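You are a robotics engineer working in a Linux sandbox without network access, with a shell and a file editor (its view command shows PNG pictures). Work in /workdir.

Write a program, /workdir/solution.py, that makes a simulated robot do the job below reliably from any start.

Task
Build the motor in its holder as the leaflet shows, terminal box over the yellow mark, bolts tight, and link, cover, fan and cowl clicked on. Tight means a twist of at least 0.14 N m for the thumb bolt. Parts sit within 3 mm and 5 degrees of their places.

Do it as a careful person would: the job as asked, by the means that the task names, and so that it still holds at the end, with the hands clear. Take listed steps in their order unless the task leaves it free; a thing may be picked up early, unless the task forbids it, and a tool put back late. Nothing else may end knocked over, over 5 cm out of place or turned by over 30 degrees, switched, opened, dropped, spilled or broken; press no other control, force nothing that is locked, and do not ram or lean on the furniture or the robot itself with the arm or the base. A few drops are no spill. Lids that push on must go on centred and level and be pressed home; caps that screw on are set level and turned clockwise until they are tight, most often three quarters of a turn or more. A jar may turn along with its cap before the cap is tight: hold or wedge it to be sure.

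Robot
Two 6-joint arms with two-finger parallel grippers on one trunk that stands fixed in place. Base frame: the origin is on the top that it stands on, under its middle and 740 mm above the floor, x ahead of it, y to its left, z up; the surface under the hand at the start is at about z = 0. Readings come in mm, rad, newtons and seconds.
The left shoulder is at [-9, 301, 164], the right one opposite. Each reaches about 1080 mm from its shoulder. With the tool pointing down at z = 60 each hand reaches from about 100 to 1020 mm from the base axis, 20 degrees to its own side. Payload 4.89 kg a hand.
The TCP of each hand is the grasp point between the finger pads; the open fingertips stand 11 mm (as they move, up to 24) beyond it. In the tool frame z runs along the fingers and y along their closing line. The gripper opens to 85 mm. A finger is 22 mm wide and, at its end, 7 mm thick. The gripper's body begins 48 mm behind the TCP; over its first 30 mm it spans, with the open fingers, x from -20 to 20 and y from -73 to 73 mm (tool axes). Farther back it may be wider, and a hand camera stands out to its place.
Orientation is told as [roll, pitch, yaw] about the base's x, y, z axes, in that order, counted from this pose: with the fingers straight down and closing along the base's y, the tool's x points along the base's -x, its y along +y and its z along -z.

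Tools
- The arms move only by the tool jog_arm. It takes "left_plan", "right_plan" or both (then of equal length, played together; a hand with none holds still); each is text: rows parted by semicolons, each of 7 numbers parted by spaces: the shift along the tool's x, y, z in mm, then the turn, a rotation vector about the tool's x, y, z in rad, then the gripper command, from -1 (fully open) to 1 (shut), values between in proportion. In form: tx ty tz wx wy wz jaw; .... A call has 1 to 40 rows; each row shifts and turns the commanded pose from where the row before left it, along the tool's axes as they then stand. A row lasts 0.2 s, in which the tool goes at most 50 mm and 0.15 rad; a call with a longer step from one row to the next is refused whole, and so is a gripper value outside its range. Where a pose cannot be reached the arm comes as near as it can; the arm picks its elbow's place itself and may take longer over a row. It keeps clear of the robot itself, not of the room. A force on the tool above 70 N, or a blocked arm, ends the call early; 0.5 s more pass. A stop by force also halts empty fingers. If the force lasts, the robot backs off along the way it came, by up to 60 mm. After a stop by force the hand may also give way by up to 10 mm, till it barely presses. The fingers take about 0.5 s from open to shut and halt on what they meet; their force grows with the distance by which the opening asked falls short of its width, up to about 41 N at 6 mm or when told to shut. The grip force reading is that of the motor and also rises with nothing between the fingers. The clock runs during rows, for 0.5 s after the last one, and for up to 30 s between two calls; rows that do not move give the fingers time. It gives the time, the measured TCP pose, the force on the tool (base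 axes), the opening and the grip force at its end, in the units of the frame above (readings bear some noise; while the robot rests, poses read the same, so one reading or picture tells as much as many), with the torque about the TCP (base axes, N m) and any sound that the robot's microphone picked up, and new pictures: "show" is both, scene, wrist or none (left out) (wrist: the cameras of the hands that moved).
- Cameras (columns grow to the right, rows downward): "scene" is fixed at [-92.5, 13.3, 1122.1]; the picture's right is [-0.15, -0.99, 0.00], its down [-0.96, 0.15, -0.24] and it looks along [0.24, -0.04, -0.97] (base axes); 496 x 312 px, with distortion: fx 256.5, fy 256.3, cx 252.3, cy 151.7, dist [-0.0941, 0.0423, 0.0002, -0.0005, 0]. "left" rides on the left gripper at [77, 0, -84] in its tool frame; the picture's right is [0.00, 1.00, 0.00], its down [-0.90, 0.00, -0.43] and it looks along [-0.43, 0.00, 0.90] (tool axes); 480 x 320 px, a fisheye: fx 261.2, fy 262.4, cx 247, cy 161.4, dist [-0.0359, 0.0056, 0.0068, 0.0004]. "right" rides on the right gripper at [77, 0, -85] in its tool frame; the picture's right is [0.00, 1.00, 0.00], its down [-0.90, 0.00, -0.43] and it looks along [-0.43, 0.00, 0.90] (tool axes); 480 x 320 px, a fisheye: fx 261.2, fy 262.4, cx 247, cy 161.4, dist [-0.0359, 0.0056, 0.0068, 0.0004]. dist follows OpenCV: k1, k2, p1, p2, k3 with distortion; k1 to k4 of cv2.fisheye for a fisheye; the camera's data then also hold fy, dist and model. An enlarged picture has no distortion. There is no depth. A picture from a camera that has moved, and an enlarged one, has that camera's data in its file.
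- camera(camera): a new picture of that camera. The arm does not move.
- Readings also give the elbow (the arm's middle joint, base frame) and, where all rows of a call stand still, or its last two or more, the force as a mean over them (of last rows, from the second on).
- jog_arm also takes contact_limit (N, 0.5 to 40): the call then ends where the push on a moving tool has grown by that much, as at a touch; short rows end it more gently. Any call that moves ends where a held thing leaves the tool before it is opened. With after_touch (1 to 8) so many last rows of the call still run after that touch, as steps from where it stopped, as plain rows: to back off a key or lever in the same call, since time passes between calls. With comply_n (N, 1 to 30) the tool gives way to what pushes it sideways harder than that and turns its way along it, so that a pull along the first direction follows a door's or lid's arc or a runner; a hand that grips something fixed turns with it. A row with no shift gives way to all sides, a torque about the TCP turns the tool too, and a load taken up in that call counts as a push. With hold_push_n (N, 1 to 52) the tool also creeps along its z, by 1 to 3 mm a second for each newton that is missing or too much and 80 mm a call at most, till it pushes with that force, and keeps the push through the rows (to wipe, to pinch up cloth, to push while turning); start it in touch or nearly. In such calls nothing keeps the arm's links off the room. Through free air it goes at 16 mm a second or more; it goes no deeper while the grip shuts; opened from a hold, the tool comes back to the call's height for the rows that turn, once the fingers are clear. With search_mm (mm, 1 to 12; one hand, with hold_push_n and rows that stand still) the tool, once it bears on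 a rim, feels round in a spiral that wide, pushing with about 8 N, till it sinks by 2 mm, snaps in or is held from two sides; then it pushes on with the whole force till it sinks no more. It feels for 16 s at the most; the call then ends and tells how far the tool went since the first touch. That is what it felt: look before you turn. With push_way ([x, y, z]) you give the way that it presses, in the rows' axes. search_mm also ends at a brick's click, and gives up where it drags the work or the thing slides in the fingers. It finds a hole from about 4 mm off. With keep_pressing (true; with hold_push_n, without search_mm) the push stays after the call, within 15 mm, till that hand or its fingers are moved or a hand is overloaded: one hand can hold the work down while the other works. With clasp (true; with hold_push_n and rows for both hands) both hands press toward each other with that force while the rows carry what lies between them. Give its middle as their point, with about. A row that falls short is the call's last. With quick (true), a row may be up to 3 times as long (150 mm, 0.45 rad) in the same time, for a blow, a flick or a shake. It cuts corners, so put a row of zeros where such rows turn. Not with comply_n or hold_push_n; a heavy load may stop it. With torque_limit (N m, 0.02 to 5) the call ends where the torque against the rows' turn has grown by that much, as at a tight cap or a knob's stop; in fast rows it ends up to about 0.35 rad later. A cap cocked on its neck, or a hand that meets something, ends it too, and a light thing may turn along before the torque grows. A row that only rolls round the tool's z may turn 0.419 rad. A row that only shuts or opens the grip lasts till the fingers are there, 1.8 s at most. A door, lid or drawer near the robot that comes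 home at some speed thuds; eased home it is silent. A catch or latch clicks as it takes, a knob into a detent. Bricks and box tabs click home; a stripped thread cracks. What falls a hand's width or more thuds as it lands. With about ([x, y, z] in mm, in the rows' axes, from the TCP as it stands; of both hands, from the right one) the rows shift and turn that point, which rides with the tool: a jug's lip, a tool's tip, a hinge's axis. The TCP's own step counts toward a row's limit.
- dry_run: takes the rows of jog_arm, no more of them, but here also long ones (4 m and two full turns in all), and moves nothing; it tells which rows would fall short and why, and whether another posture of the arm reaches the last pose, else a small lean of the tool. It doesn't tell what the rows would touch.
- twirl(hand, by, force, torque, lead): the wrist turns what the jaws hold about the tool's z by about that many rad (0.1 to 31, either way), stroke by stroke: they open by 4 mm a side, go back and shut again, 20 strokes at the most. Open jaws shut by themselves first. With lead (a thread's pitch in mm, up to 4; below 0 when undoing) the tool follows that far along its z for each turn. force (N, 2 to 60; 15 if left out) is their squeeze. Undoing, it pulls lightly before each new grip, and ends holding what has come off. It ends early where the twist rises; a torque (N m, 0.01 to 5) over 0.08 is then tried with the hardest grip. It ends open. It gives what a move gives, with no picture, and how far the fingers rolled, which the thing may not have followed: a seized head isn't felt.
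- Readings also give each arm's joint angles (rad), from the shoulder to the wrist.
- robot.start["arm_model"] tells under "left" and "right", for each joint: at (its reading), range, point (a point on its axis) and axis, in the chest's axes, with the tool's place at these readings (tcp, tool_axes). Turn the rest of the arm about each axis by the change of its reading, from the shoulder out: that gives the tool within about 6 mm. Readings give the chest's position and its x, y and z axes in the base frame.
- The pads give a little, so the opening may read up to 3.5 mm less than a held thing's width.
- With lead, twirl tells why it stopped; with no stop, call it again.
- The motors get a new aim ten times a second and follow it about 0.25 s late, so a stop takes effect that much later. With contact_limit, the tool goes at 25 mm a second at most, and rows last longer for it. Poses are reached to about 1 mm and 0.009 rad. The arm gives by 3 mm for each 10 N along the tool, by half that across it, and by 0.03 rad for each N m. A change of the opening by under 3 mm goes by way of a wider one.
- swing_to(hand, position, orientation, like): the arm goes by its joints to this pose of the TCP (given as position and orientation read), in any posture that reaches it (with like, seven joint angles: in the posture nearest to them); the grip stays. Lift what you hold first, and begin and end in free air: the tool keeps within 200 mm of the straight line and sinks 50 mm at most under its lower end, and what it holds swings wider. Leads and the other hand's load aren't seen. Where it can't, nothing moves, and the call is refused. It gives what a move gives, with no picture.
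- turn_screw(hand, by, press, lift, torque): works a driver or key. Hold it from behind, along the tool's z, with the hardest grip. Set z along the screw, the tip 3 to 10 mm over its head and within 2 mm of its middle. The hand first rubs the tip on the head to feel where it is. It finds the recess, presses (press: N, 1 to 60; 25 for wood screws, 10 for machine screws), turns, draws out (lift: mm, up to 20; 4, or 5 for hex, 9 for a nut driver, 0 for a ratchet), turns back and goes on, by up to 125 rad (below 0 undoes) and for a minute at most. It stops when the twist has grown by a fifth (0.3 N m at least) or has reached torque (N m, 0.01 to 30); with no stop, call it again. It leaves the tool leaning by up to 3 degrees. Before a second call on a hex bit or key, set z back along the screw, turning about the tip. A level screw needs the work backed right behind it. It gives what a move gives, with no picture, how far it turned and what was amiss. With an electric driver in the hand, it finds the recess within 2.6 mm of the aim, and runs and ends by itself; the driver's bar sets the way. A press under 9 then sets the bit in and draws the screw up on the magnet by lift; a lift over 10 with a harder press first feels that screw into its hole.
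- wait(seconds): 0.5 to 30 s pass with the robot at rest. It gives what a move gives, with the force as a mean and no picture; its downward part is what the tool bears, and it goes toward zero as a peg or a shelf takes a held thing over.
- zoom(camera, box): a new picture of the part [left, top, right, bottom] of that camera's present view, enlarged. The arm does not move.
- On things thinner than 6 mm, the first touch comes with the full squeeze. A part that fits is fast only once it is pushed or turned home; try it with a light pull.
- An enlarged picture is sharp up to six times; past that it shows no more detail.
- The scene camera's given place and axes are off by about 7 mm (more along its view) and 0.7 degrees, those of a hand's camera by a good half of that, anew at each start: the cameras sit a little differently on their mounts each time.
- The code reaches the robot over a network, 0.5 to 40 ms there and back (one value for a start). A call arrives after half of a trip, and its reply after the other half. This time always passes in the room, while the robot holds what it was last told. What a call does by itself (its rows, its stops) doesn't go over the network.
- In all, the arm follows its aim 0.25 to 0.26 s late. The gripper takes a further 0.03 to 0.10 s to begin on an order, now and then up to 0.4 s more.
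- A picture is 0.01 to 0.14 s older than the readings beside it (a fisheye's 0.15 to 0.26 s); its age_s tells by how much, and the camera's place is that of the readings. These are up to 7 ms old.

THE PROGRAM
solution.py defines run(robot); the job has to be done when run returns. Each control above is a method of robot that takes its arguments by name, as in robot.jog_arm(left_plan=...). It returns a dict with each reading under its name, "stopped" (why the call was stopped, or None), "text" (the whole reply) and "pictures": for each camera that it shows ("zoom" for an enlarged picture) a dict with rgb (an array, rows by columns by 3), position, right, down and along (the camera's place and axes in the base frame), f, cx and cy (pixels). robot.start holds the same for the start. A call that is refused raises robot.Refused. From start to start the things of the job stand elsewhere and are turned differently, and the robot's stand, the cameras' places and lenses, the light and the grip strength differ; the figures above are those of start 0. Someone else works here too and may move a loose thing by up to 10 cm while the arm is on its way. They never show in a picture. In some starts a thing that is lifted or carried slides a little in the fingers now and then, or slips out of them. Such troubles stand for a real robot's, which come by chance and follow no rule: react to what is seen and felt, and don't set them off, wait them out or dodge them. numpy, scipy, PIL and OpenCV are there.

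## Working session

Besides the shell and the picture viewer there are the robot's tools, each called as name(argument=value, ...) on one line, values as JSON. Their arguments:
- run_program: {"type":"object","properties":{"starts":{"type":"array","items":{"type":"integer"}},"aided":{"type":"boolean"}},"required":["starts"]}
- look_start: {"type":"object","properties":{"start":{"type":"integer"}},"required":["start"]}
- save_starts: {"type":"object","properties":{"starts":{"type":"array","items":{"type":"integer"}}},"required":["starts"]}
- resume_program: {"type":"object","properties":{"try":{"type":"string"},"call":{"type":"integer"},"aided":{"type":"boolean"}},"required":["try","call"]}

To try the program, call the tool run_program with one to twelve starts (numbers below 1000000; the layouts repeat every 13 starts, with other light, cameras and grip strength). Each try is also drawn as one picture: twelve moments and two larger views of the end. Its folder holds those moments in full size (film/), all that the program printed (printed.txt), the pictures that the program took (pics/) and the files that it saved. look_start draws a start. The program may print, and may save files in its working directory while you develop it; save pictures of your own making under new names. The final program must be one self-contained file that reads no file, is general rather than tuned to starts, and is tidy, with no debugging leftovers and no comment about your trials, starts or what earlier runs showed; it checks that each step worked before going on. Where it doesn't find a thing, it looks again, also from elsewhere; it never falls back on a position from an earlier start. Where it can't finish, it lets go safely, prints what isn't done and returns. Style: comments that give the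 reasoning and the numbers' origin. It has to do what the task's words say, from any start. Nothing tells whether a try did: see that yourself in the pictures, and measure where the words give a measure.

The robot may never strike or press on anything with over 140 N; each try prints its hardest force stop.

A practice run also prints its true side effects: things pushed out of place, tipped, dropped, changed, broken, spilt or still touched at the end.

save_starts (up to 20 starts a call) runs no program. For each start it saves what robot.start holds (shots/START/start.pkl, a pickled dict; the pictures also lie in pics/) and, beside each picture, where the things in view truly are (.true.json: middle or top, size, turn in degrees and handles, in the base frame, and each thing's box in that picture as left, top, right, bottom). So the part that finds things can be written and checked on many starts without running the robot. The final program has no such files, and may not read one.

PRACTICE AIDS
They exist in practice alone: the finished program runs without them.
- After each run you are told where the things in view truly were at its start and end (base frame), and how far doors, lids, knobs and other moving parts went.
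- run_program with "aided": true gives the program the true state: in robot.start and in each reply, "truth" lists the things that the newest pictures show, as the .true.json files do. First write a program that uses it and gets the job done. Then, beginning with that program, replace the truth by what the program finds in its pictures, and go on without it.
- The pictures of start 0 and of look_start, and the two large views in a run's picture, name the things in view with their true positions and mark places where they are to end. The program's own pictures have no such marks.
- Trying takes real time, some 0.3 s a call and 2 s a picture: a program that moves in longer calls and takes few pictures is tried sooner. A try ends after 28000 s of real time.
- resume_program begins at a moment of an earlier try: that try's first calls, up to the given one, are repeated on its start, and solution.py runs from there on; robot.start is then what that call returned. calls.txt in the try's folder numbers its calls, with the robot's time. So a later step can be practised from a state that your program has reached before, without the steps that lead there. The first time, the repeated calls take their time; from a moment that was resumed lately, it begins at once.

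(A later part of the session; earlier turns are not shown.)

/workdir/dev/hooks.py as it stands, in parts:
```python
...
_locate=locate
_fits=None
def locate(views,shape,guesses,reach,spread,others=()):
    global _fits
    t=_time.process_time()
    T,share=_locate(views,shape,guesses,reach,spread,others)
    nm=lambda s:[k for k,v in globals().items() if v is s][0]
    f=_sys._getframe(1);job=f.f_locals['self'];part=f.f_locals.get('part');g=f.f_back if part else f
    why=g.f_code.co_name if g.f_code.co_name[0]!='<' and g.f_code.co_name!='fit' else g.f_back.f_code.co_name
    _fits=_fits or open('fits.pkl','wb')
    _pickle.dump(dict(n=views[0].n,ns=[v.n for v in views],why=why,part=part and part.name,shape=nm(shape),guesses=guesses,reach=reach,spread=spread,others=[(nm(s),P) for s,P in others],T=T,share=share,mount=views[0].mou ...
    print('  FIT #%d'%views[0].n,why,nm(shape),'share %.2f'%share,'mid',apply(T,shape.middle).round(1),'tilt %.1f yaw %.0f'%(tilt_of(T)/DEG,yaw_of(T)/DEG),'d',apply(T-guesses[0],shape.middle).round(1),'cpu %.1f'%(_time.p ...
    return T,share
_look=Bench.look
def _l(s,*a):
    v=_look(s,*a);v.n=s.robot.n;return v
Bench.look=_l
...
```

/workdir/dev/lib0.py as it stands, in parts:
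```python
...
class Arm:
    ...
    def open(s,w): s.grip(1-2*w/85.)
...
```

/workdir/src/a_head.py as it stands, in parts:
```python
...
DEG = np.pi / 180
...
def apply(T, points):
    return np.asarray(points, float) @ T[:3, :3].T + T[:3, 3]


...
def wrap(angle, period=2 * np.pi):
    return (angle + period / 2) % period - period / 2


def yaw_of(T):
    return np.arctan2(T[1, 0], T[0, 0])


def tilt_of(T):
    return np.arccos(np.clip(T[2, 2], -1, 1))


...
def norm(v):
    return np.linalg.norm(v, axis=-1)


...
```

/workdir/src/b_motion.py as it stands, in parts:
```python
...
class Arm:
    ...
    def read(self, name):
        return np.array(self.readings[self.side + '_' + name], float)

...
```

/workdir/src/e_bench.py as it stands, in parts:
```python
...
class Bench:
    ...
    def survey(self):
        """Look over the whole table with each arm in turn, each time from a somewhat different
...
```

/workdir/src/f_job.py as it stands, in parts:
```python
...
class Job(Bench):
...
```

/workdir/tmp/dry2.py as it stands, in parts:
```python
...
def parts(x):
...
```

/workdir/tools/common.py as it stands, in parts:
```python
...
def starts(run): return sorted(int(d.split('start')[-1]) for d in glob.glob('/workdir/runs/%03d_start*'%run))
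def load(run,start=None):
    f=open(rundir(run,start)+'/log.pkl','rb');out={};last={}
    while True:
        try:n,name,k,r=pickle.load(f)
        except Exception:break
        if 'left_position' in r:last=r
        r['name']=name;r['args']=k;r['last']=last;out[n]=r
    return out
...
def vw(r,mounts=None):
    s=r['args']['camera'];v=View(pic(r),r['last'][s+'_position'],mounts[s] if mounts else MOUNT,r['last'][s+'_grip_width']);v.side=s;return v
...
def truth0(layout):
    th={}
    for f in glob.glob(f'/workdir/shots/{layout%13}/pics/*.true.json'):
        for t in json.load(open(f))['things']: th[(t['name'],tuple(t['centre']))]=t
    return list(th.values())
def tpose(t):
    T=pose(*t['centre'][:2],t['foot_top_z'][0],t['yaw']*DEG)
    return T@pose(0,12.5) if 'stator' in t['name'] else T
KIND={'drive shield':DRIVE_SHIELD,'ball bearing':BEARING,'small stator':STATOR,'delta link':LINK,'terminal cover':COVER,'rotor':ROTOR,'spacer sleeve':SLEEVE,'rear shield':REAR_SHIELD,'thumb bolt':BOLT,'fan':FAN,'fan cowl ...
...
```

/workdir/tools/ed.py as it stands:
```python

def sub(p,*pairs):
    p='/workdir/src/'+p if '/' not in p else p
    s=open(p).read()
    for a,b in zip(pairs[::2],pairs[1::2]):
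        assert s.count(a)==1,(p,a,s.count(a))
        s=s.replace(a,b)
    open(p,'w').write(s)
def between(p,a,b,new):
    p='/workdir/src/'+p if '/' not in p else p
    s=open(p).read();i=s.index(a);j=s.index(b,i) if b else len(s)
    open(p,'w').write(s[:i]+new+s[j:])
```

```bash
cd /workdir && export OMP_NUM_THREADS=1 OPENBLAS_NUM_THREADS=1 && cat > tools/surv.py <<'E'
# replay the first survey of recorded runs and compare with the truth
exec(open('/workdir/tools/common.py').read())
from multiprocessing import Pool
def one(a):
    run,s=a;L=load(run,s);Z=[r for r in L.values() if r['name']=='zoom'][:16]
    if len(Z)<16:return '%d:%d short'%a
    th={}
    for r in Z:
        for t in r.get('truth',[]):
            if t['name'] in KIND: th[t['name'],tuple(t['centre'])]=t
    class R: start=pickle.load(open('/workdir/shots/0/start.pkl','rb'))
    class J(Job):
        def take(s,arm): s.arm=arm
        def can_travel(s,*a): return True
        def travel(s,T): s.arm.aim=T
        def look(s,*a):
            r=Z.pop(0);assert r['args']['camera']==s.arm.side;return vw(r,{s.arm.side:s.arm.mount})
    j=J(R);j.survey();o='%d:%d leaflet %s racks %d '%(run,s,j.leaflet is not None,len(j.racks))
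    for p in j.parts:
        c=[tpose(t) for t in list(th.values())+truth0(s) if KIND.get(t['name']) is p.shape]
        if p.place is None: o+=p.name+':NONE ';continue
        if not c: o+='- ';continue
        P=min(c,key=lambda P:norm((P-p.place)[:2,3]));e=norm((P-p.place)[:2,3]);y=p.shape.period and abs(wrap(yaw_of(P)-yaw_of(p.place),p.shape.period*DEG))/DEG
        o+=('%s:'%p.name if e>10 or y>12 or p.leads else '')+'%.0f%s%s '%(e,'/%.0f'%y if p.shape.period else '','?'*len(p.leads))
    return o
if __name__=='__main__':
    cv2.setNumThreads(1)
    with Pool(2) as p:
        for o in p.imap(one,[(int(r),s) for r in sys.argv[1].split(',') for s in starts(int(r))]):print(o,flush=True)
E
timeout 570 python tools/surv.py 25,27,29
```

```text
25:11 leaflet True racks 2 1/4 1 2/1 2/6 0/3 1 1 1 1/3 1 1 1 1 
25:13 leaflet True racks 2 2/1 1 2/1 1/4 3/4 1 1 2 2/0 1 0 2 2 
25:14 leaflet True racks 2 1/1 1 0/0 2/1 2/1 1 2 1 3/4 0 0 2 1 
25:15 leaflet True racks 2 0/3 1 stator:1/5? 1/1 1/3 1 1 1 1/3 1 1 0 1 
25:16 leaflet True racks 2 1/4 2 1/4 2/3 2/2 0 1 0 1/0 1 1 1 2 
25:17 leaflet True racks 2 1/3 1 1/4 2/8 2/2 1 0 0 1/4 0 0 0 1 
25:18 leaflet True racks 2 2/4 1 1/5 0/3 3/4 1 1 2 1/2 1 2 2 2 
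25:19 leaflet True racks 2 1/1 2 1/3 1/4 1/1 1 1 2 2/4 1 1 1 1 
25:21 leaflet True racks 2 1/1 1 1/2 2/1 1/5 0 1 1 1/1 0 0 1 0 
25:22 leaflet True racks 2 2/3 2 1/4 2/1 2/6 2 1 2 5/1 1 2 1 2 
25:23 leaflet True racks 2 drive shield:2/26 2 3/2 2/6 3/5 2 1 1 2/2 3 1 2 2 
25:25 leaflet True racks 2 1/4 1 1/5 2/0 1/3 1 2 1 2/4 0 1 1 2 
27:15 leaflet True racks 2 1/3 1 stator:0/5? 1/1 1/3 1 0 0 2/3 1 2 1 1 
27:19 leaflet True racks 2 2/1 1 0/3 1/4 2/1 1 0 2 2/4 0 1 1 1 
27:21 leaflet True racks 2 1/1 1 1/2 2/1 2/5 0 1 1 2/1 0 0 1 1 
27:23 leaflet True racks 2 2/4 2 1/2 2/6 2/5 1 1 2 1/2 1 1 0 0 
27:26 leaflet True racks 2 0/1 1 1/1 1/4 0/4 2 0 0 0/0 2 2 1 2 
27:29 leaflet True racks 2 1/4 0 1/4 1/3 0/2 0 0 1 1/0 1 1 1 1 
27:30 leaflet True racks 2 2/3 1 3/4 1/8 2/2 0 1 2 3/4 1 1 2 2 
27:35 leaflet True racks 2 0/3 1 1/4 1/1 1/6 1 1 0 2/1 1 1 2 2 
29:27 leaflet True racks 2 0/1 2 1/0 2/1 2/1 1 3 1 3/4 1 2 2 0 
29:28 leaflet True racks 2 2/3 0 1/5 1/1 1/3 1 2 1 2/3 2 1 1 3 
29:31 leaflet True racks 2 1/4 1 1/5 3/3 2/4 1 0 1 2/2 0 1 0 1 
29:32 leaflet True racks 2 0/1 2 2/3 2/4 1/1 2 2 2 2/4 1 2 1 1 
29:33 leaflet True racks 2 1/0 1 1/2 1/0 2/2 1 1 1 2/1 1 1 1 1 
29:34 leaflet True racks 2 1/1 2 1/2 1/1 1/5 1 1 1 2/1 0 2 1 1 
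29:36 leaflet True racks 2 drive shield:1/26 2 0/2 1/6 2/5 0 2 2 2/2 1 0 1 1 
29:37 leaflet True racks 2 2/4 2 1/1 2/6 3/3 0 2 1 2/3 1 2 2 3 
```

```bash
cd /workdir && export OMP_NUM_THREADS=1 OPENBLAS_NUM_THREADS=1 && cat > tmp/t.py <<'E'
exec(open('/workdir/tools/ed.py').read())
sub('/workdir/dev/hooks.py','''    nm=lambda s:[k for k,v in globals().items() if v is s][0]
''','''    if _quiet: return T,share
''','''_fits=None
''','''_fits=None
_quiet=[]
nm=lambda s:[k for k,v in globals().items() if v is s][0]
_idf=Job.identify
_ids=[]
def _id(s,part,views,lead):
    _quiet.append(1);t=_time.process_time()
    try: T,share=_idf(s,part,views,lead)
    finally: _quiet.pop()
    _ids.append(dict(kind='inspect',part=s.parts.index(part),ns=[v.n for v in views],lead=lead,T=T,share=share,mounts={a.side:a.mount for a in s.arms},holder=s.holder,leaflet=s.leaflet,racks={nm(k):P for k,P in s.racks.items()},places=[p.place for p in s.parts],plays=[p.play for p in s.parts]))
    _pickle.dump(_ids,open('ids.pkl','wb'))
    print('  IDENT %d #%d'%(len(_ids)-1,views[0].n),part.name,'share %.2f'%share,T is not None and (apply(T,part.shape.middle).round(1),round(tilt_of(T)/DEG),T[:2,2].round(1)),'cpu %.0f'%(_time.process_time()-t))
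    return T,share
Job.identify=_id
''')
E
python tmp/t.py; (timeout 570 python tools/mock.py 0 1 2 3 4 5 6 > tmp/m1.txt 2>&1 & timeout 570 python tools/mock.py 7 8 9 10 11 12 > tmp/m2.txt 2>&1; wait); cat tmp/m1.txt tmp/m2.txt | cut -c1-400
```

```text
0 rows 1750 leaf 78@39 cpu 13 4/10 4/10 shiL:0/14 beaR:23/15 staR:0/0 linR*:55/0 linR:0/29 covR:0/21 rotR:0/37 sleR:20/56 beaR:33/37 shiR:0/24 bolR:0/9 bolR:0/9 fanL:0/21 cowL:0/7 []
1 rows 1672 leaf 85@47 cpu 12 4/10 4/10 shiL:0/14 beaR:23/15 staR:0/0 linR:0/29 covR:0/21 rotR:0/37 sleR:20/56 beaR:33/37 shiR:6/24 bolR:0/9 bolR:0/9 fanL:0/21 cowL:2/7 []
2 rows 1742 leaf 87@39 cpu 13 4/10 4/10 shiL:0/14 beaL:47/15 staL:0/0 linR*:86/0 linR:0/29 covR:0/21 rotR:0/37 sleR:20/56 beaR:33/37 shiR^12:3/12 bolR:0/9 bolR:0/9 fanL:0/21 cowL:0/7 []
3 rows 1658 leaf 73@92 cpu 12 4/10 4/10 shiL:9/14 beaR:23/15 staR:0/0 linR:20/29 covR:0/21 rotR:0/37 sleR:20/56 beaR:33/37 shiL:0/24 bolL:0/9 bolL:0/9 fanL:0/21 cowL:0/7 []
4 rows 1649 leaf 71@92 cpu 12 4/10 4/10 shiL:13/14 beaR:23/15 staR:0/0 linR^12:0/32 covR:23/21 rotR:0/37 sleR:20/56 beaR:33/37 shiR^12:0/12 bolR:0/9 bolR:0/9 fanR:0/21 cowL:19/7 []
5 rows 1750 leaf 47@47 cpu 12 4/10 4/10 shiL:0/14 beaR:23/15 staR:0/0 linL:5/29 covR:30/21 rotR:0/37 sleR:20/56 beaR:33/37 shiL:0/24 bolL:0/9 bolL:0/9 fanL:0/21 cowL^12:13/2 []
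6 rows 1745 leaf 68@92 cpu 12 4/10 4/10 shiL^12:0/11 beaR:28/15 staR:0/0 linR:0/29 covR*:101/0 covR:0/21 rotR:0/37 sleR:20/56 beaR:33/37 shiR^12:0/12 bolR:0/9 bolR:0/9 fanL:0/21 cowL:0/7 []
7 rows 1727 leaf 68@92 cpu 12 4/10 4/10 shiR:26/14 beaR:55/15 staR:0/0 linR:26/29 covR*:82/0 covR:0/21 rotR:0/37 sleR:20/56 beaR:33/37 shiR:0/24 bolR:0/9 bolR:0/9 fanR:0/21 cowL:0/7 []
8 rows 1649 leaf 72@359 cpu 12 4/10 4/10 shiR:0/14 beaR:23/15 staR:0/0 linR:102/29 covR:0/21 rotR:0/37 sleR:20/56 beaR:33/37 shiR:0/24 bolR:0/9 bolR:0/9 fanR:0/21 cowL:0/7 []
9 rows 1678 leaf 56@92 cpu 12 4/10 4/10 shiL:0/14 beaR:23/15 staR:0/0 linR:0/29 covR:0/21 rotR:0/37 sleR:20/56 beaR:33/37 shiR:5/24 bolR:0/9 bolR:0/9 fanR:0/21 cowL:25/7 []
10 rows 1659 leaf 90@47 cpu 13 4/10 4/10 shiL:0/14 beaR:23/15 staR:0/0 linR^12:0/32 covR:0/21 rotR:0/37 sleR:20/56 beaR:33/37 shiR:9/24 bolR:0/9 bolR:0/9 fanL:0/21 cowL:67/7 []
11 rows 1742 leaf 30@39 cpu 12 4/10 4/10 shiL:0/14 beaL:23/15 staL:9/0 linL:33/29 covL:0/21 rotL:1/37 sleL^12:26/53 beaL:73/37 shiR:0/24 bolL:0/9 bolR:0/9 fanR:0/21 cowR:0/7 []
12 rows 1664 leaf 72@39 cpu 12 4/10 4/10 shiL:0/14 beaL:23/15 staL:0/0 linR:45/29 covR:0/21 rotR:0/37 sleR:20/56 beaR:33/37 shiR:0/24 bolR:0/9 bolR:0/9 fanL:0/21 cowL:0/7 []
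```

save_starts(starts=[38,39,40,41,42,43,44,45])

```text
shots/38: start.pkl, pics/000_scene.true.json, pics/000_right.true.json, pics/000_left.true.json
shots/39: start.pkl, pics/000_scene.true.json, pics/000_right.true.json, pics/000_left.true.json
shots/40: start.pkl, pics/000_scene.true.json, pics/000_right.true.json, pics/000_left.true.json
shots/41: start.pkl, pics/000_scene.true.json, pics/000_right.true.json, pics/000_left.true.json
shots/42: start.pkl, pics/000_scene.true.json, pics/000_right.true.json, pics/000_left.true.json
shots/43: start.pkl, pics/000_scene.true.json, pics/000_right.true.json, pics/000_left.true.json
shots/44: start.pkl, pics/000_scene.true.json, pics/000_right.true.json, pics/000_left.true.json
shots/45: start.pkl, pics/000_scene.true.json, pics/000_right.true.json, pics/000_left.true.json
```

```bash
cd /workdir && python tools/mkdrop.py 38:5,9,12 39:4,8,10 40:5,7,11 41:3,9,12 42:4,6,10,11 43:5,8,9 44:7,8,11,12 45:2,4,10 >/dev/null && cat src/*.py dev/hooks.py dev/drop.py dev/dbg.py > solution.py && python -c "
import ast,sys;ast.parse(open('solution.py').read());exec(open('solution.py').read());print('ok')"
```

```text
ok
```

run_program(starts=[38,39,40,41,42,43,44,45], aided=true)

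```text
start 38: the program ran to its end; ended at 1100 s after 654 calls; force stops 0; side effects: none; picture: runs/031_start38/film.png
truly, at the start (base frame, mm): drive shield middle [35.0, 127.0, 9.0], turned -66.0 degrees; ball bearing middle [270.0, 216.0, 17.0], turned -72.0 degrees; small stator middle [172.0, 156.0, 20.0], turned -95.0 degrees; rotor middle [268.0, -234.0, 58.0], turned -83.0 degrees; spacer sleeve middle [369.0, 248.0, 18.0], turned -72.0 degrees; ball bearing middle [319.0, 232.0, 17.0], turned -72.0 degrees; rear shield middle [14.0, -116.0, 13.0], turned -106.0 degrees; thumb bolt middle [261.0, -179.0, 42.0], turned -83.0 degrees; thumb bolt middle [275.0, -290.0, 42.0], turned -83.0 degrees; delta link middle [64.0, 267.0, 10.0], turned -50.0 degrees; terminal cover middle [162.0, 267.0, 13.0], turned -123.0 degrees; fan middle [165.0, -213.0, 9.0], turned -103.0 degrees; fan cowl middle [66.0, -247.0, 13.0], turned -66.0 degrees; safety goggles middle [528.0, -490.0, 37.0], turned -105.0 degrees; leaflet middle [459.0, -98.0, 133.0], turned -96.0 degrees
truly, at the end (base frame, mm): drive shield middle [198.0, -30.0, 43.0], turned -89.0 degrees; ball bearing middle [198.0, -30.0, 92.0], turned -72.0 degrees; small stator middle [186.0, -30.0, 68.0], turned -89.0 degrees; rotor middle [198.0, -30.0, 68.0], turned 115.0 degrees; spacer sleeve middle [198.0, -30.0, 83.0], turned -73.0 degrees; ball bearing middle [198.0, -30.0, 52.0], turned -72.0 degrees; rear shield middle [198.0, -30.0, 97.0], turned -90.0 degrees; thumb bolt middle [197.0, 10.0, 82.0], turned 6.0 degrees; thumb bolt middle [199.0, -70.0, 82.0], turned -100.0 degrees; terminal cover middle [157.0, -31.0, 79.0], turned -89.0 degrees; fan middle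 [198.0, -30.0, 115.0], turned -102.0 degrees; fan cowl middle [198.0, -30.0, 117.0], turned -32.0 degrees; leaflet middle [459.0, -98.0, 133.0], turned -96.0 degrees; drilled block middle [268.0, -235.0, 17.0], turned -83.0 degrees; bearing plate middle [319.0, 232.0, 9.0], turned -72.0 degrees
bolts: tight
fan: fitted
cowl: let go for practice
cowl: fitted
The motor is built.
real time 2512 cpu 176

start 39: the program ran to its end; ended at 1117 s after 643 calls; force stops 1, the hardest at 70 N; side effects: none; picture: runs/031_start39/film.png
truly, at the start (base frame, mm): drive shield middle [79.0, 100.0, 9.0], turned -81.0 degrees; ball bearing middle [273.0, 279.0, 17.0], turned -101.0 degrees; small stator middle [214.0, 134.0, 20.0], turned -71.0 degrees; rotor middle [343.0, -231.0, 58.0], turned -91.0 degrees; spacer sleeve middle [376.0, 260.0, 18.0], turned -101.0 degrees; ball bearing middle [324.0, 270.0, 17.0], turned -101.0 degrees; rear shield middle [74.0, -129.0, 13.0], turned -110.0 degrees; thumb bolt middle [344.0, -175.0, 42.0], turned -91.0 degrees; thumb bolt middle [342.0, -287.0, 42.0], turned -91.0 degrees; terminal cover middle [123.0, 265.0, 13.0], turned -126.0 degrees; fan middle [186.0, -231.0, 9.0], turned -96.0 degrees; fan cowl middle [232.0, -339.0, 13.0], turned -60.0 degrees; leaflet middle [515.0, -84.0, 133.0], turned -87.0 degrees; safety goggles middle [528.0, -490.0, 37.0], turned -105.0 degrees
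truly, at the end (base frame, mm): drive shield middle [198.0, -30.0, 43.0], turned -89.0 degrees; ball bearing middle [198.0, -30.0, 92.0], turned -94.0 degrees; small stator middle [186.0, -30.0, 68.0], turned -89.0 degrees; rotor middle [198.0, -30.0, 68.0], turned -93.0 degrees; spacer sleeve middle [198.0, -30.0, 83.0], turned -94.0 degrees; ball bearing middle [198.0, -30.0, 52.0], turned -102.0 degrees; rear shield middle [198.0, -30.0, 97.0], turned -90.0 degrees; thumb bolt middle [199.0, -70.0, 82.0], turned -136.0 degrees; thumb bolt middle [198.0, 10.0, 82.0], turned -147.0 degrees; terminal cover middle [157.0, -30.0, 79.0], turned -88.0 degrees; fan middle [198.0, -30.0, 115.0], turned -96.0 degrees; fan cowl middle [198.0, -30.0, 117.0], turned -60.0 degrees; drilled block middle [343.0, -231.0, 17.0], turned -91.0 degrees; leaflet middle [515.0, -84.0, 133.0], turned -87.0 degrees; bearing plate middle [324.0, 270.0, 9.0], turned -101.0 degrees
second bolt: fitted
bolts: tight
fan: fitted
cowl: fitted
The motor is built.
real time 2566 cpu 214

start 40: the program ran to its end; ended at 1159 s after 680 calls; force stops 0; side effects: none; picture: runs/031_start40/film.png
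truly, at the start (base frame, mm): drive shield middle [9.0, 135.0, 9.0], turned -91.0 degrees; ball bearing middle [221.0, 331.0, 17.0], turned -79.0 degrees; small stator middle [291.0, 198.0, 20.0], turned -80.0 degrees; rotor middle [288.0, -152.0, 58.0], turned -108.0 degrees; spacer sleeve middle [323.0, 350.0, 18.0], turned -79.0 degrees; ball bearing middle [272.0, 340.0, 17.0], turned -79.0 degrees; rear shield middle [29.0, -140.0, 13.0], turned -86.0 degrees; thumb bolt middle [305.0, -99.0, 42.0], turned -108.0 degrees; thumb bolt middle [271.0, -206.0, 42.0], turned -108.0 degrees; delta link middle [159.0, 206.0, 10.0], turned -79.0 degrees; terminal cover middle [74.0, 211.0, 13.0], turned -99.0 degrees; fan middle [99.0, -171.0, 9.0], turned -93.0 degrees; fan cowl middle [183.0, -325.0, 13.0], turned -63.0 degrees; safety goggles middle [528.0, -440.0, 37.0], turned -105.0 degrees; leaflet middle [508.0, 61.0, 133.0], turned -96.0 degrees; drilled block middle [288.0, -152.0, 17.0], turned -108.0 degrees
truly, at the end (base frame, mm): drive shield middle [198.0, 20.0, 43.0], turned -91.0 degrees; ball bearing middle [198.0, 20.0, 52.0], turned -84.0 degrees; small stator middle [185.0, 20.0, 68.0], turned -91.0 degrees; rotor middle [198.0, 20.0, 68.0], turned 64.0 degrees; spacer sleeve middle [198.0, 20.0, 83.0], turned -79.0 degrees; ball bearing middle [198.0, 20.0, 92.0], turned -1.0 degrees; rear shield middle [198.0, 20.0, 97.0], turned -91.0 degrees; thumb bolt middle [198.0, 60.0, 82.0], turned -140.0 degrees; thumb bolt middle [197.0, -20.0, 82.0], turned -132.0 degrees; delta link middle [157.0, 20.0, 77.0], turned -91.0 degrees; terminal cover middle [157.0, 20.0, 79.0], turned -91.0 degrees; fan middle [198.0, 20.0, 115.0], turned -155.0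 degrees; fan cowl middle [198.0, 20.0, 117.0], turned -33.0 degrees; drilled block middle [289.0, -153.0, 17.0], turned -108.0 degrees; leaflet middle [508.0, 61.0, 133.0], turned -96.0 degrees; bearing plate middle [272.0, 340.0, 9.0], turned -79.0 degrees
bolts: tight
fan: let go for practice
fan: fitted
cowl: fitted
The motor is built.
real time 2570 cpu 214

start 41: the program ran to its end; ended at 1005 s after 584 calls; force stops 0; side effects: none; picture: runs/031_start41/film.png
truly, at the start (base frame, mm): drive shield middle [5.0, 111.0, 9.0], turned -87.0 degrees; ball bearing middle [280.0, 269.0, 17.0], turned -75.0 degrees; small stator middle [187.0, 140.0, 20.0], turned -55.0 degrees; rotor middle [306.0, -216.0, 58.0], turned -106.0 degrees; spacer sleeve middle [381.0, 295.0, 18.0], turned -75.0 degrees; ball bearing middle [330.0, 282.0, 17.0], turned -75.0 degrees; rear shield middle [28.0, -182.0, 13.0], turned -113.0 degrees; thumb bolt middle [322.0, -162.0, 42.0], turned -106.0 degrees; thumb bolt middle [290.0, -270.0, 42.0], turned -106.0 degrees; delta link middle [123.0, 303.0, 10.0], turned -51.0 degrees; terminal cover middle [144.0, 248.0, 13.0], turned -73.0 degrees; fan middle [131.0, -174.0, 9.0], turned -76.0 degrees; fan cowl middle [239.0, -375.0, 13.0], turned -94.0 degrees; leaflet middle [514.0, -26.0, 133.0], turned -92.0 degrees; safety goggles middle [528.0, -490.0, 37.0], turned -105.0 degrees; drilled block middle [306.0, -216.0, 17.0], turned -106.0 degrees
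truly, at the end (base frame, mm): drive shield middle [198.0, -30.0, 43.0], turned -89.0 degrees; ball bearing middle [198.0, -30.0, 52.0], turned -74.0 degrees; small stator middle [185.0, -31.0, 68.0], turned -89.0 degrees; rotor middle [198.0, -31.0, 68.0], turned -102.0 degrees; spacer sleeve middle [198.0, -31.0, 83.0], turned -63.0 degrees; ball bearing middle [198.0, -30.0, 92.0], turned -72.0 degrees; rear shield middle [198.0, -31.0, 97.0], turned -90.0 degrees; thumb bolt middle [197.0, 10.0, 82.0], turned -158.0 degrees; thumb bolt middle [198.0, -70.0, 82.0], turned 170.0 degrees; terminal cover middle [157.0, -32.0, 79.0], turned -89.0 degrees; fan middle [198.0, -31.0, 115.0], turned -102.0 degrees; fan cowl middle [198.0, -31.0, 117.0], turned -91.0 degrees; drilled block middle [306.0, -216.0, 17.0], turned -106.0 degrees; leaflet middle [514.0, -26.0, 133.0], turned -92.0 degrees; bearing plate middle [330.0, 282.0, 9.0], turned -75.0 degrees
bolts: tight
fan: fitted
cowl: let go for practice
cowl: fitted
The motor is built.
real time 2356 cpu 172

start 42: the program ran to its end; ended at 961 s after 569 calls; force stops 0; side effects: none; picture: runs/031_start42/film.png
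truly, at the start (base frame, mm): drive shield middle [33.0, 140.0, 9.0], turned -96.0 degrees; ball bearing middle [228.0, 260.0, 17.0], turned -95.0 degrees; small stator middle [214.0, 134.0, 20.0], turned -64.0 degrees; rotor middle [324.0, -218.0, 58.0], turned -99.0 degrees; spacer sleeve middle [331.0, 251.0, 18.0], turned -95.0 degrees; ball bearing middle [279.0, 255.0, 17.0], turned -95.0 degrees; rear shield middle [43.0, -215.0, 13.0], turned -70.0 degrees; thumb bolt middle [333.0, -163.0, 42.0], turned -99.0 degrees; thumb bolt middle [315.0, -273.0, 42.0], turned -99.0 degrees; delta link middle [63.0, 248.0, 10.0], turned -93.0 degrees; terminal cover middle [124.0, 221.0, 13.0], turned -78.0 degrees; fan middle [168.0, -205.0, 9.0], turned -108.0 degrees; fan cowl middle [214.0, -317.0, 13.0], turned -56.0 degrees; leaflet middle [512.0, 2.0, 133.0], turned -96.0 degrees; safety goggles middle [528.0, -490.0, 37.0], turned -105.0 degrees; drilled block middle [324.0, -218.0, 17.0], turned -99.0 degrees
truly, at the end (base frame, mm): ball bearing middle [198.0, -30.0, 52.0], turned -92.0 degrees; small stator middle [185.0, -30.0, 68.0], turned -90.0 degrees; rotor middle [198.0, -30.0, 68.0], turned -99.0 degrees; spacer sleeve middle [198.0, -30.0, 83.0], turned 65.0 degrees; ball bearing middle [198.0, -30.0, 92.0], turned -95.0 degrees; rear shield middle [198.0, -30.0, 98.0], turned -89.0 degrees; thumb bolt middle [325.0, -137.0, 7.0], turned 81.0 degrees; thumb bolt middle [198.0, 10.0, 86.0], turned -100.0 degrees; terminal cover middle [157.0, -30.0, 79.0], turned -90.0 degrees; fan middle [168.0, -205.0, 9.0], turned -108.0 degrees; fan cowl middle [214.0, -317.0, 13.0], turned -56.0 degrees
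second bolt: the left arm has no free way
second bolt: the left arm has no free way
second bolt: the left arm has no free way
second bolt: the left arm has no free way
Stopped: the second bolt could not be fitted. Not done: second bolt, fan, cowl, tightening the bolts.
real time 2100 cpu 243

start 43: the program ran to its end; ended at 1453 s after 808 calls; force stops 0; side effects: none; picture: runs/031_start43/film.png
truly, at the start (base frame, mm): drive shield middle [99.0, 143.0, 9.0], turned -77.0 degrees; ball bearing middle [223.0, 240.0, 17.0], turned -85.0 degrees; small stator middle [280.0, 119.0, 20.0], turned -76.0 degrees; rotor middle [351.0, -135.0, 58.0], turned -64.0 degrees; spacer sleeve middle [326.0, 249.0, 18.0], turned -85.0 degrees; ball bearing middle [274.0, 244.0, 17.0], turned -85.0 degrees; rear shield middle [20.0, -174.0, 13.0], turned -86.0 degrees; thumb bolt middle [327.0, -85.0, 42.0], turned -64.0 degrees; thumb bolt middle [376.0, -186.0, 42.0], turned -64.0 degrees; delta link middle [11.0, 184.0, 10.0], turned -48.0 degrees; terminal cover middle [39.0, 249.0, 13.0], turned -82.0 degrees; fan middle [205.0, -178.0, 9.0], turned -74.0 degrees; fan cowl middle [133.0, -292.0, 13.0], turned -92.0 degrees; leaflet middle [531.0, -22.0, 133.0], turned -89.0 degrees; safety goggles middle [528.0, -490.0, 37.0], turned -105.0 degrees; drilled block middle [351.0, -135.0, 17.0], turned -64.0 degrees
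truly, at the end (base frame, mm): drive shield middle [198.0, -30.0, 43.0], turned -90.0 degrees; ball bearing middle [197.0, -29.0, 92.0], turned -85.0 degrees; small stator middle [185.0, -29.0, 68.0], turned -90.0 degrees; rotor middle [197.0, -29.0, 68.0], turned 87.0 degrees; spacer sleeve middle [198.0, -30.0, 83.0], turned -82.0 degrees; ball bearing middle [197.0, -30.0, 52.0], turned -87.0 degrees; rear shield middle [197.0, -30.0, 98.0], turned -90.0 degrees; thumb bolt middle [198.0, 10.0, 86.0], turned -34.0 degrees; thumb bolt middle [234.0, -87.0, 11.0], turned 89.0 degrees; terminal cover middle [157.0, -29.0, 79.0], turned -90.0 degrees; fan middle [205.0, -178.0, 9.0], turned -74.0 degrees; fan cowl middle [133.0, -292.0, 13.0], turned -92.0 degrees; bearing plate middle [274.0, 244.0, 9.0], turned -85.0 degrees
second bolt: it was not found
second bolt: the left arm has no room to look
second bolt: it was not found
second bolt: the left arm has no room to look
Stopped: the second bolt could not be fitted. Not done: second bolt, fan, cowl, tightening the bolts.
real time 2771 cpu 401

start 44: the program ran to its end; ended at 1210 s after 686 calls; force stops 0; side effects: none; picture: runs/031_start44/film.png
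truly, at the start (base frame, mm): drive shield middle [115.0, 101.0, 9.0], turned -64.0 degrees; ball bearing middle [249.0, 248.0, 17.0], turned -66.0 degrees; small stator middle [247.0, 118.0, 20.0], turned -85.0 degrees; rotor middle [253.0, -204.0, 58.0], turned -76.0 degrees; spacer sleeve middle [344.0, 290.0, 18.0], turned -66.0 degrees; ball bearing middle [297.0, 269.0, 17.0], turned -66.0 degrees; rear shield middle [36.0, -200.0, 13.0], turned -78.0 degrees; thumb bolt middle [239.0, -150.0, 42.0], turned -76.0 degrees; thumb bolt middle [266.0, -258.0, 42.0], turned -76.0 degrees; delta link middle [18.0, 145.0, 10.0], turned -103.0 degrees; terminal cover middle [115.0, 259.0, 13.0], turned -86.0 degrees; fan middle [156.0, -214.0, 9.0], turned -54.0 degrees; fan cowl middle [175.0, -349.0, 13.0], turned -61.0 degrees; leaflet middle [478.0, -57.0, 133.0], turned -77.0 degrees; safety goggles middle [528.0, -490.0, 37.0], turned -105.0 degrees; drilled block middle [253.0, -204.0, 17.0], turned -76.0 degrees
truly, at the end (base frame, mm): drive shield middle [198.0, -30.0, 43.0], turned -89.0 degrees; ball bearing middle [199.0, -29.0, 52.0], turned -59.0 degrees; small stator middle [186.0, -29.0, 68.0], turned -90.0 degrees; rotor middle [198.0, -29.0, 68.0], turned -70.0 degrees; spacer sleeve middle [199.0, -29.0, 83.0], turned -56.0 degrees; ball bearing middle [198.0, -29.0, 92.0], turned -44.0 degrees; rear shield middle [198.0, -29.0, 97.0], turned -89.0 degrees; thumb bolt middle [198.0, 10.0, 82.0], turned -164.0 degrees; thumb bolt middle [199.0, -70.0, 82.0], turned -106.0 degrees; terminal cover middle [157.0, -29.0, 79.0], turned 91.0 degrees; fan middle [184.0, -97.0, 17.0], turned -50.0 degrees; fan cowl middle [175.0, -349.0, 13.0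], turned -61.0 degrees
fan: the left arm has no room to look
fan: the left arm has no room to look
fan: the left arm has no free way
fan: the left arm has no free way
Stopped: the fan could not be fitted. Not done: fan, cowl.
real time 2617 cpu 198

start 45: the program ran to its end; ended at 1458 s after 808 calls; force stops 0; side effects: none; picture: runs/031_start45/film.png
truly, at the start (base frame, mm): drive shield middle [25.0, 166.0, 9.0], turned -109.0 degrees; ball bearing middle [191.0, 340.0, 17.0], turned -87.0 degrees; small stator middle [207.0, 181.0, 20.0], turned -73.0 degrees; rotor middle [348.0, -92.0, 58.0], turned -82.0 degrees; spacer sleeve middle [295.0, 345.0, 18.0], turned -87.0 degrees; ball bearing middle [243.0, 342.0, 17.0], turned -87.0 degrees; rear shield middle [13.0, -171.0, 13.0], turned -104.0 degrees; thumb bolt middle [340.0, -36.0, 42.0], turned -82.0 degrees; thumb bolt middle [355.0, -147.0, 42.0], turned -82.0 degrees; terminal cover middle [86.0, 292.0, 13.0], turned -81.0 degrees; fan middle [120.0, -172.0, 9.0], turned -127.0 degrees; fan cowl middle [234.0, -317.0, 13.0], turned -89.0 degrees; leaflet middle [504.0, -1.0, 133.0], turned -88.0 degrees; safety goggles middle [528.0, -440.0, 37.0], turned -105.0 degrees; drilled block middle [347.0, -92.0, 17.0], turned -82.0 degrees
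truly, at the end (base frame, mm): ball bearing middle [198.0, 19.0, 52.0], turned -87.0 degrees; small stator middle [186.0, 19.0, 68.0], turned -89.0 degrees; rotor middle [198.0, 19.0, 68.0], turned -88.0 degrees; spacer sleeve middle [198.0, 19.0, 83.0], turned -92.0 degrees; ball bearing middle [198.0, 19.0, 92.0], turned -92.0 degrees; rear shield middle [198.0, 19.0, 97.0], turned -90.0 degrees; thumb bolt middle [198.0, 59.0, 82.0], turned -111.0 degrees; thumb bolt middle [198.0, -20.0, 82.0], turned -110.0 degrees; terminal cover middle [157.0, 19.0, 79.0], turned 90.0 degrees; fan middle [198.0, 19.0, 115.0], turned 98.0 degrees; fan cowl middle [198.0, 19.0, 117.0], turned -90.0 degrees; drilled block middle [347.0, -92.0, 17.0], turned -82.0 degrees; leaflet middle [504.0, -1.0, 133.0], turned -88.0 degrees; bearing plate middle [243.0, 343.0, 9.0], turned -88.0 degrees
bolts: tight
fan: it is not in the fingers (0.0 mm)
fan: fitted
cowl: fitted
The motor is built.
real time 3096 cpu 281
```

```bash
cd /workdir; for s in 38 39 40 41; do echo "=== $s"; grep -v -E '^   #|FIT|CAL|ASSIGN|: fitted' runs/031_start$s/out.txt | grep -v -E "CHOOSE.* lean (0|12) drop" | sed 's/array//g; s/cpu.*//' | cut -c1-200; done; grep -E "passed its|blocked|leant" runs/031_start*/out.txt | cut -c1-330
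```

```text
=== 38
  TESTDROP rotor row 3 of 11 [ 250.86 -183.83  200.  ]
rotor: let go for practice
  IDENT 0 #188 rotor share 0.24 (([210.2, -92.4,  66.4]), 0, ([ 0., -0.])) 
  IDENT 1 #200 rotor share 0.40 (([153.2,  -9.9,  22.6]), 89, ([-0.,  1.])) 
  INSPECT rotor lead [ 241. -158.   54.] -> False true [([58.0, -170.0, 16.0], 90)]
  IDENT 2 #212 rotor share 0.13 (([ 282.3, -230.5,  154.4]), 1, ([0., 0.])) 
  INSPECT rotor lead [ 269. -235.   58.] -> False true [([58.0, -170.0, 16.0], 90)]
rotor: it was not found
  IDENT 3 #239 rotor share 0.61 (([  57.5, -169.7,   15.9]), 90, ([-0.2,  1. ])) 
  INSPECT rotor lead [  61. -170.   16.] -> ([57.5, -169.7, 15.9], 90) true [([58.0, -170.0, 16.0], 90)]
  CHOOSE rotor right 0 RELOCATE lean 90 drop 8.0 cost 71 0 
  CHOOSE rotor left 180  lean 45 drop 7.8 cost 0 30 
  TESTDROP first bolt row 5 of 11 [235.83 -97.31 220.  ]
first bolt: let go for practice
  IDENT 4 #384 first bolt share 0.19 (([250.6, -75.6,  10.6]), 85, ([ 0., -1.])) 
  INSPECT first bolt lead [226. -70.  38.] -> False true [([272.0, -146.0, 7.0], 84), ([275.0, -290.0, 42.0], 0)]
  IDENT 5 #396 first bolt share 0.69 (([ 272.1, -145.7,    7.1]), 84, ([ 1. , -0.1])) 
  IDENT 6 #408 first bolt share 0.71 (([ 272. , -145.6,    7. ]), 84, ([ 1. , -0.1])) 
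  INSPECT first bolt lead [ 264. -178.   42.] -> ([272.0, -145.6, 7.0], 84) true [([272.0, -146.0, 7.0], 84), ([275.0, -290.0, 42.0], 0)]
  CHOOSE first bolt right 180 RELOCATE lean 90 drop 7.9 cost 1067 0 
  CHOOSE first bolt right 0  lean 45 drop 7.8 cost 0 0 
bolts: tight
  TESTDROP cowl row 4 of 12 [  94.25 -201.52  147.  ]
cowl: let go for practice
  IDENT 7 #610 cowl share 0.83 (([  85. , -217.9,   12.6]), 0, ([-0.,  0.])) 
  IDENT 8 #622 cowl share 0.83 (([  84.8, -217.8,   12.6]), 0, ([-0., -0.])) 
  INSPECT cowl lead [ 109. -176.   12.] -> ([84.8, -217.8, 12.6], 0) true [([85.0, -218.0, 13.0], 0)]
The motor is built.
real time 2512 
=== 39
  TESTDROP cover row 10 of 12 [153.67  -0.09 130.69]
cover: let go for practice
  IDENT 0 #191 cover share 0.70 (([150.9,  15.7,  20. ]), 2, ([-0.,  0.])) 
  IDENT 1 #203 cover share 0.63 (([150.5,  15.8,  20. ]), 0, ([-0., -0.])) 
  INSPECT cover lead [157. -30.  78.] -> ([150.5, 15.8, 20.0], 0) true [([151.0, 16.0, 21.0], 0)]
  CHOOSE cover left 90  lean 24 drop 0.0 cost 59 25 
cover: stopped in row 2 (left hand): the force on the tool passed its limit at 70 N (the readings are from after the stop); the commanded pose is now the measured one
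  IDENT 2 #231 cover share 0.65 (([150.5,  15.7,  19.2]), 1, ([0., 0.])) 
  INSPECT cover lead [152.  15.  20.] -> ([150.5, 15.7, 19.2], 1) true [([151.0, 16.0, 21.0], 0)]
  CHOOSE cover left 270  lean 24 drop 0.0 cost 48 25 
cover: the fingers met something
  IDENT 3 #257 cover share 0.69 (([150.5,  15.8,  19.6]), 1, ([-0.,  0.])) 
  INSPECT cover lead [150.  15.  19.] -> ([150.5, 15.8, 19.6], 1) true [([151.0, 16.0, 21.0], 0)]
  CHOOSE cover left 270  lean 24 drop 0.0 cost 51 25 
  TESTDROP rear shield row 4 of 8 [136.31 -79.69 143.75]
rear shield: let go for practice
  IDENT 4 #376 rear shield share 0.74 (([  84.9, -125.3,   13.1]), 0, ([-0., -0.])) 
  IDENT 5 #388 rear shield share 0.73 (([  85.1, -126.4,   13.2]), 1, ([-0.,  0.])) 
  INSPECT rear shield lead [158. -62.  13.] -> ([85.1, -126.4, 13.2], 1) true [([85.0, -127.0, 13.0], 0)]
  TESTDROP second bolt row 2 of 8 [ 302.56 -144.86  160.77]
second bolt: let go for practice
  IDENT 6 #459 second bolt share 0.73 (([ 295.4, -165.9,    7. ]), 84, ([-0.4,  0.9])) 
  IDENT 7 #471 second bolt share 0.70 (([ 295.6, -165.6,    7. ]), 84, ([-0.4,  0.9])) 
  INSPECT second bolt lead [ 283. -131.   38.] -> ([295.6, -165.6, 7.0], 84) true [([296.0, -166.0, 7.0], 84), ([198.0, 10.0, 86.0], 0)]
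  CHOOSE second bolt right 0 RELOCATE lean 90 drop 7.9 cost 0 0 
  CHOOSE second bolt right 180  lean 45 drop 7.8 cost 0 0 
bolts: tight
The motor is built.
real time 2566 
=== 40
  TESTDROP rotor row 5 of 10 [235.5  -53.72 200.  ]
rotor: let go for practice
  IDENT 0 #179 rotor share 0.29 (([193. , -44.8,   7.3]), 89, ([-1., -0.])) 
  IDENT 1 #191 rotor share 0.26 (([154.6,  -1.2,  23.8]), 90, ([0., 1.])) 
  INSPECT rotor lead [224. -29.  54.] -> False true [([316.0, -53.0, 16.0], 90)]
  IDENT 2 #203 rotor share 0.08 (([ 290. , -151.6,   39.4]), 90, ([0.2, 1. ])) 
  INSPECT rotor lead [ 288. -152.   58.] -> False true [([316.0, -53.0, 16.0], 90)]
rotor: it was not found
  IDENT 3 #230 rotor share 0.59 (([316. , -53. ,  15.9]), 90, ([0.9, 0.5])) 
  INSPECT rotor lead [311. -49.  16.] -> ([316.0, -53.0, 15.9], 90) true [([316.0, -53.0, 16.0], 90)]
  CHOOSE rotor left 0 RELOCATE lean 90 drop 8.0 cost 0 0 
  CHOOSE rotor right 180  lean 45 drop 7.8 cost 23 30 
rotor: it is not where it was seen
  IDENT 4 #285 rotor share 0.12 (([ 300.6, -141.8,  148.3]), 1, ([-0., -0.])) 
  INSPECT rotor lead [ 288. -152.   58.] -> False true [([103.0, 165.0, 16.0], 90)]
  IDENT 5 #297 rotor share 0.27 (([  75.3, -155. ,   53.4]), 90, ([ 0.8, -0.6])) 
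  IDENT 6 #309 rotor share 0.33 (([  60.9, -149.4,   15.9]), 90, ([ 0.9, -0.3])) 
  INSPECT rotor lead [ 110. -165.   58.] -> False true [([103.0, 165.0, 16.0], 90)]
  IDENT 7 #322 rotor share 0.57 (([103. , 165.3,  16. ]), 91, ([ 1. , -0.3])) 
  INSPECT rotor lead [105. 172.  16.] -> ([103.0, 165.3, 16.0], 91) true [([103.0, 165.0, 16.0], 90)]
  CHOOSE rotor left 0  lean 45 drop 7.8 cost 0 30 
rotor: it does not sit right
  IDENT 8 #357 rotor share 0.71 (([198.2,  21.4,  67.1]), 1, ([-0., -0.])) 
  INSPECT rotor lead [198.  20.  68.] -> ([198.2, 21.4, 67.1], 1) true [([198.0, 21.0, 68.0], 0)]
  TESTDROP second bearing row 9 of 13 [215.85 101.32 147.63]
second bearing: let go for practice
  IDENT 9 #412 second bearing share 0.71 (([205.4, 119.7,   4.1]), 0, ([-0.,  0.])) 
  IDENT 10 #424 second bearing share 0.69 (([205.7, 119.8,   4.1]), 0, ([-0., -0.])) 
  INSPECT second bearing lead [211.  75.   4.] -> ([205.7, 119.8, 4.1], 0) true [([198.0, 21.0, 52.0], 0), ([206.0, 120.0, 4.0], 0)]
bolts: tight
  TESTDROP fan row 1 of 11 [  98.77 -170.57  131.62]
fan: let go for practice
  IDENT 11 #624 fan share 0.96 (([  99.4, -169.3,    9. ]), 0, ([ 0., -0.])) 
  INSPECT fan lead [  99. -171.    9.] -> ([99.4, -169.3, 9.0], 0) true [([99.0, -170.0, 9.0], 0)]
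The motor is built.
real time 2570 
=== 41
  TESTDROP link row 6 of 11 [199.95  34.36 140.  ]
link: let go for practice
  IDENT 0 #145 link share 0.00 False 
  INSPECT link lead [185.  12.  10.] -> False true [([201.0, 234.0, 10.0], 180)]
  IDENT 1 #157 link share 0.00 False 
  INSPECT link lead [257. 122.  10.] -> False true [([201.0, 234.0, 10.0], 180)]
link: it was not found
  IDENT 2 #184 link share 0.65 (([200.4, 234.2,  10.1]), 179, ([-0., -0.])) 
  INSPECT link lead [202. 235.  10.] -> ([200.4, 234.2, 10.1], 179) true [([201.0, 234.0, 10.0], 180)]
  CHOOSE link right 0 RELOCATE lean 180 drop 0.0 cost 0 0 
  TESTDROP first bolt row 10 of 12 [196.98   8.88 220.  ]
first bolt: let go for practice
  IDENT 3 #380 first bolt share 0.90 (([198.3,  10.1,  85.8]), 0, ([-0.,  0.])) 
  INSPECT first bolt lead [197.   9.  86.] -> ([198.3, 10.1, 85.8], 0) true [([198.0, 10.0, 86.0], 0), ([290.0, -270.0, 42.0], 0)]
bolts: tight
  TESTDROP cowl row 10 of 14 [ 208.25 -116.91  158.92]
cowl: let go for practice
  IDENT 4 #541 cowl share 0.81 (([ 209.6, -134.2,   12.8]), 1, ([0., 0.])) 
  IDENT 5 #553 cowl share 0.83 (([ 209.4, -134.1,   12.6]), 0, ([-0., -0.])) 
  INSPECT cowl lead [205. -87.  12.] -> ([209.4, -134.1, 12.6], 0) true [([210.0, -134.0, 13.0], 0)]
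The motor is built.
real time 2356 
runs/031_start39/out.txt:   #225 370s jog_a l [136.8, 17.9, 63.3] [0.007, 0.41, 2.899] F [-3.1, 0.0, 1.0] T [0.0, 0.01, -0.1] w 44.0 0.0  stops so far: 1, the hardest at 70 N | stopped in row 2 (left hand): the force on the tool passed its limit at 70 N (the readings are from after the stop); the commanded pose is now the mea
runs/031_start39/out.txt:cover: stopped in row 2 (left hand): the force on the tool passed its limit at 70 N (the readings are from after the stop); the commanded pose is now the measured one
runs/031_start43/out.txt:   #218 323s jog_a r [354.1, -33.0, 33.3] [0.001, 0.792, 0.398] F [-0.4, 2.5, 1.2] T [0.03, -0.01, -0.07] w 21.6 0.0 {'contact_limit': 6} the right wrist leant on something, up to 7 N
```

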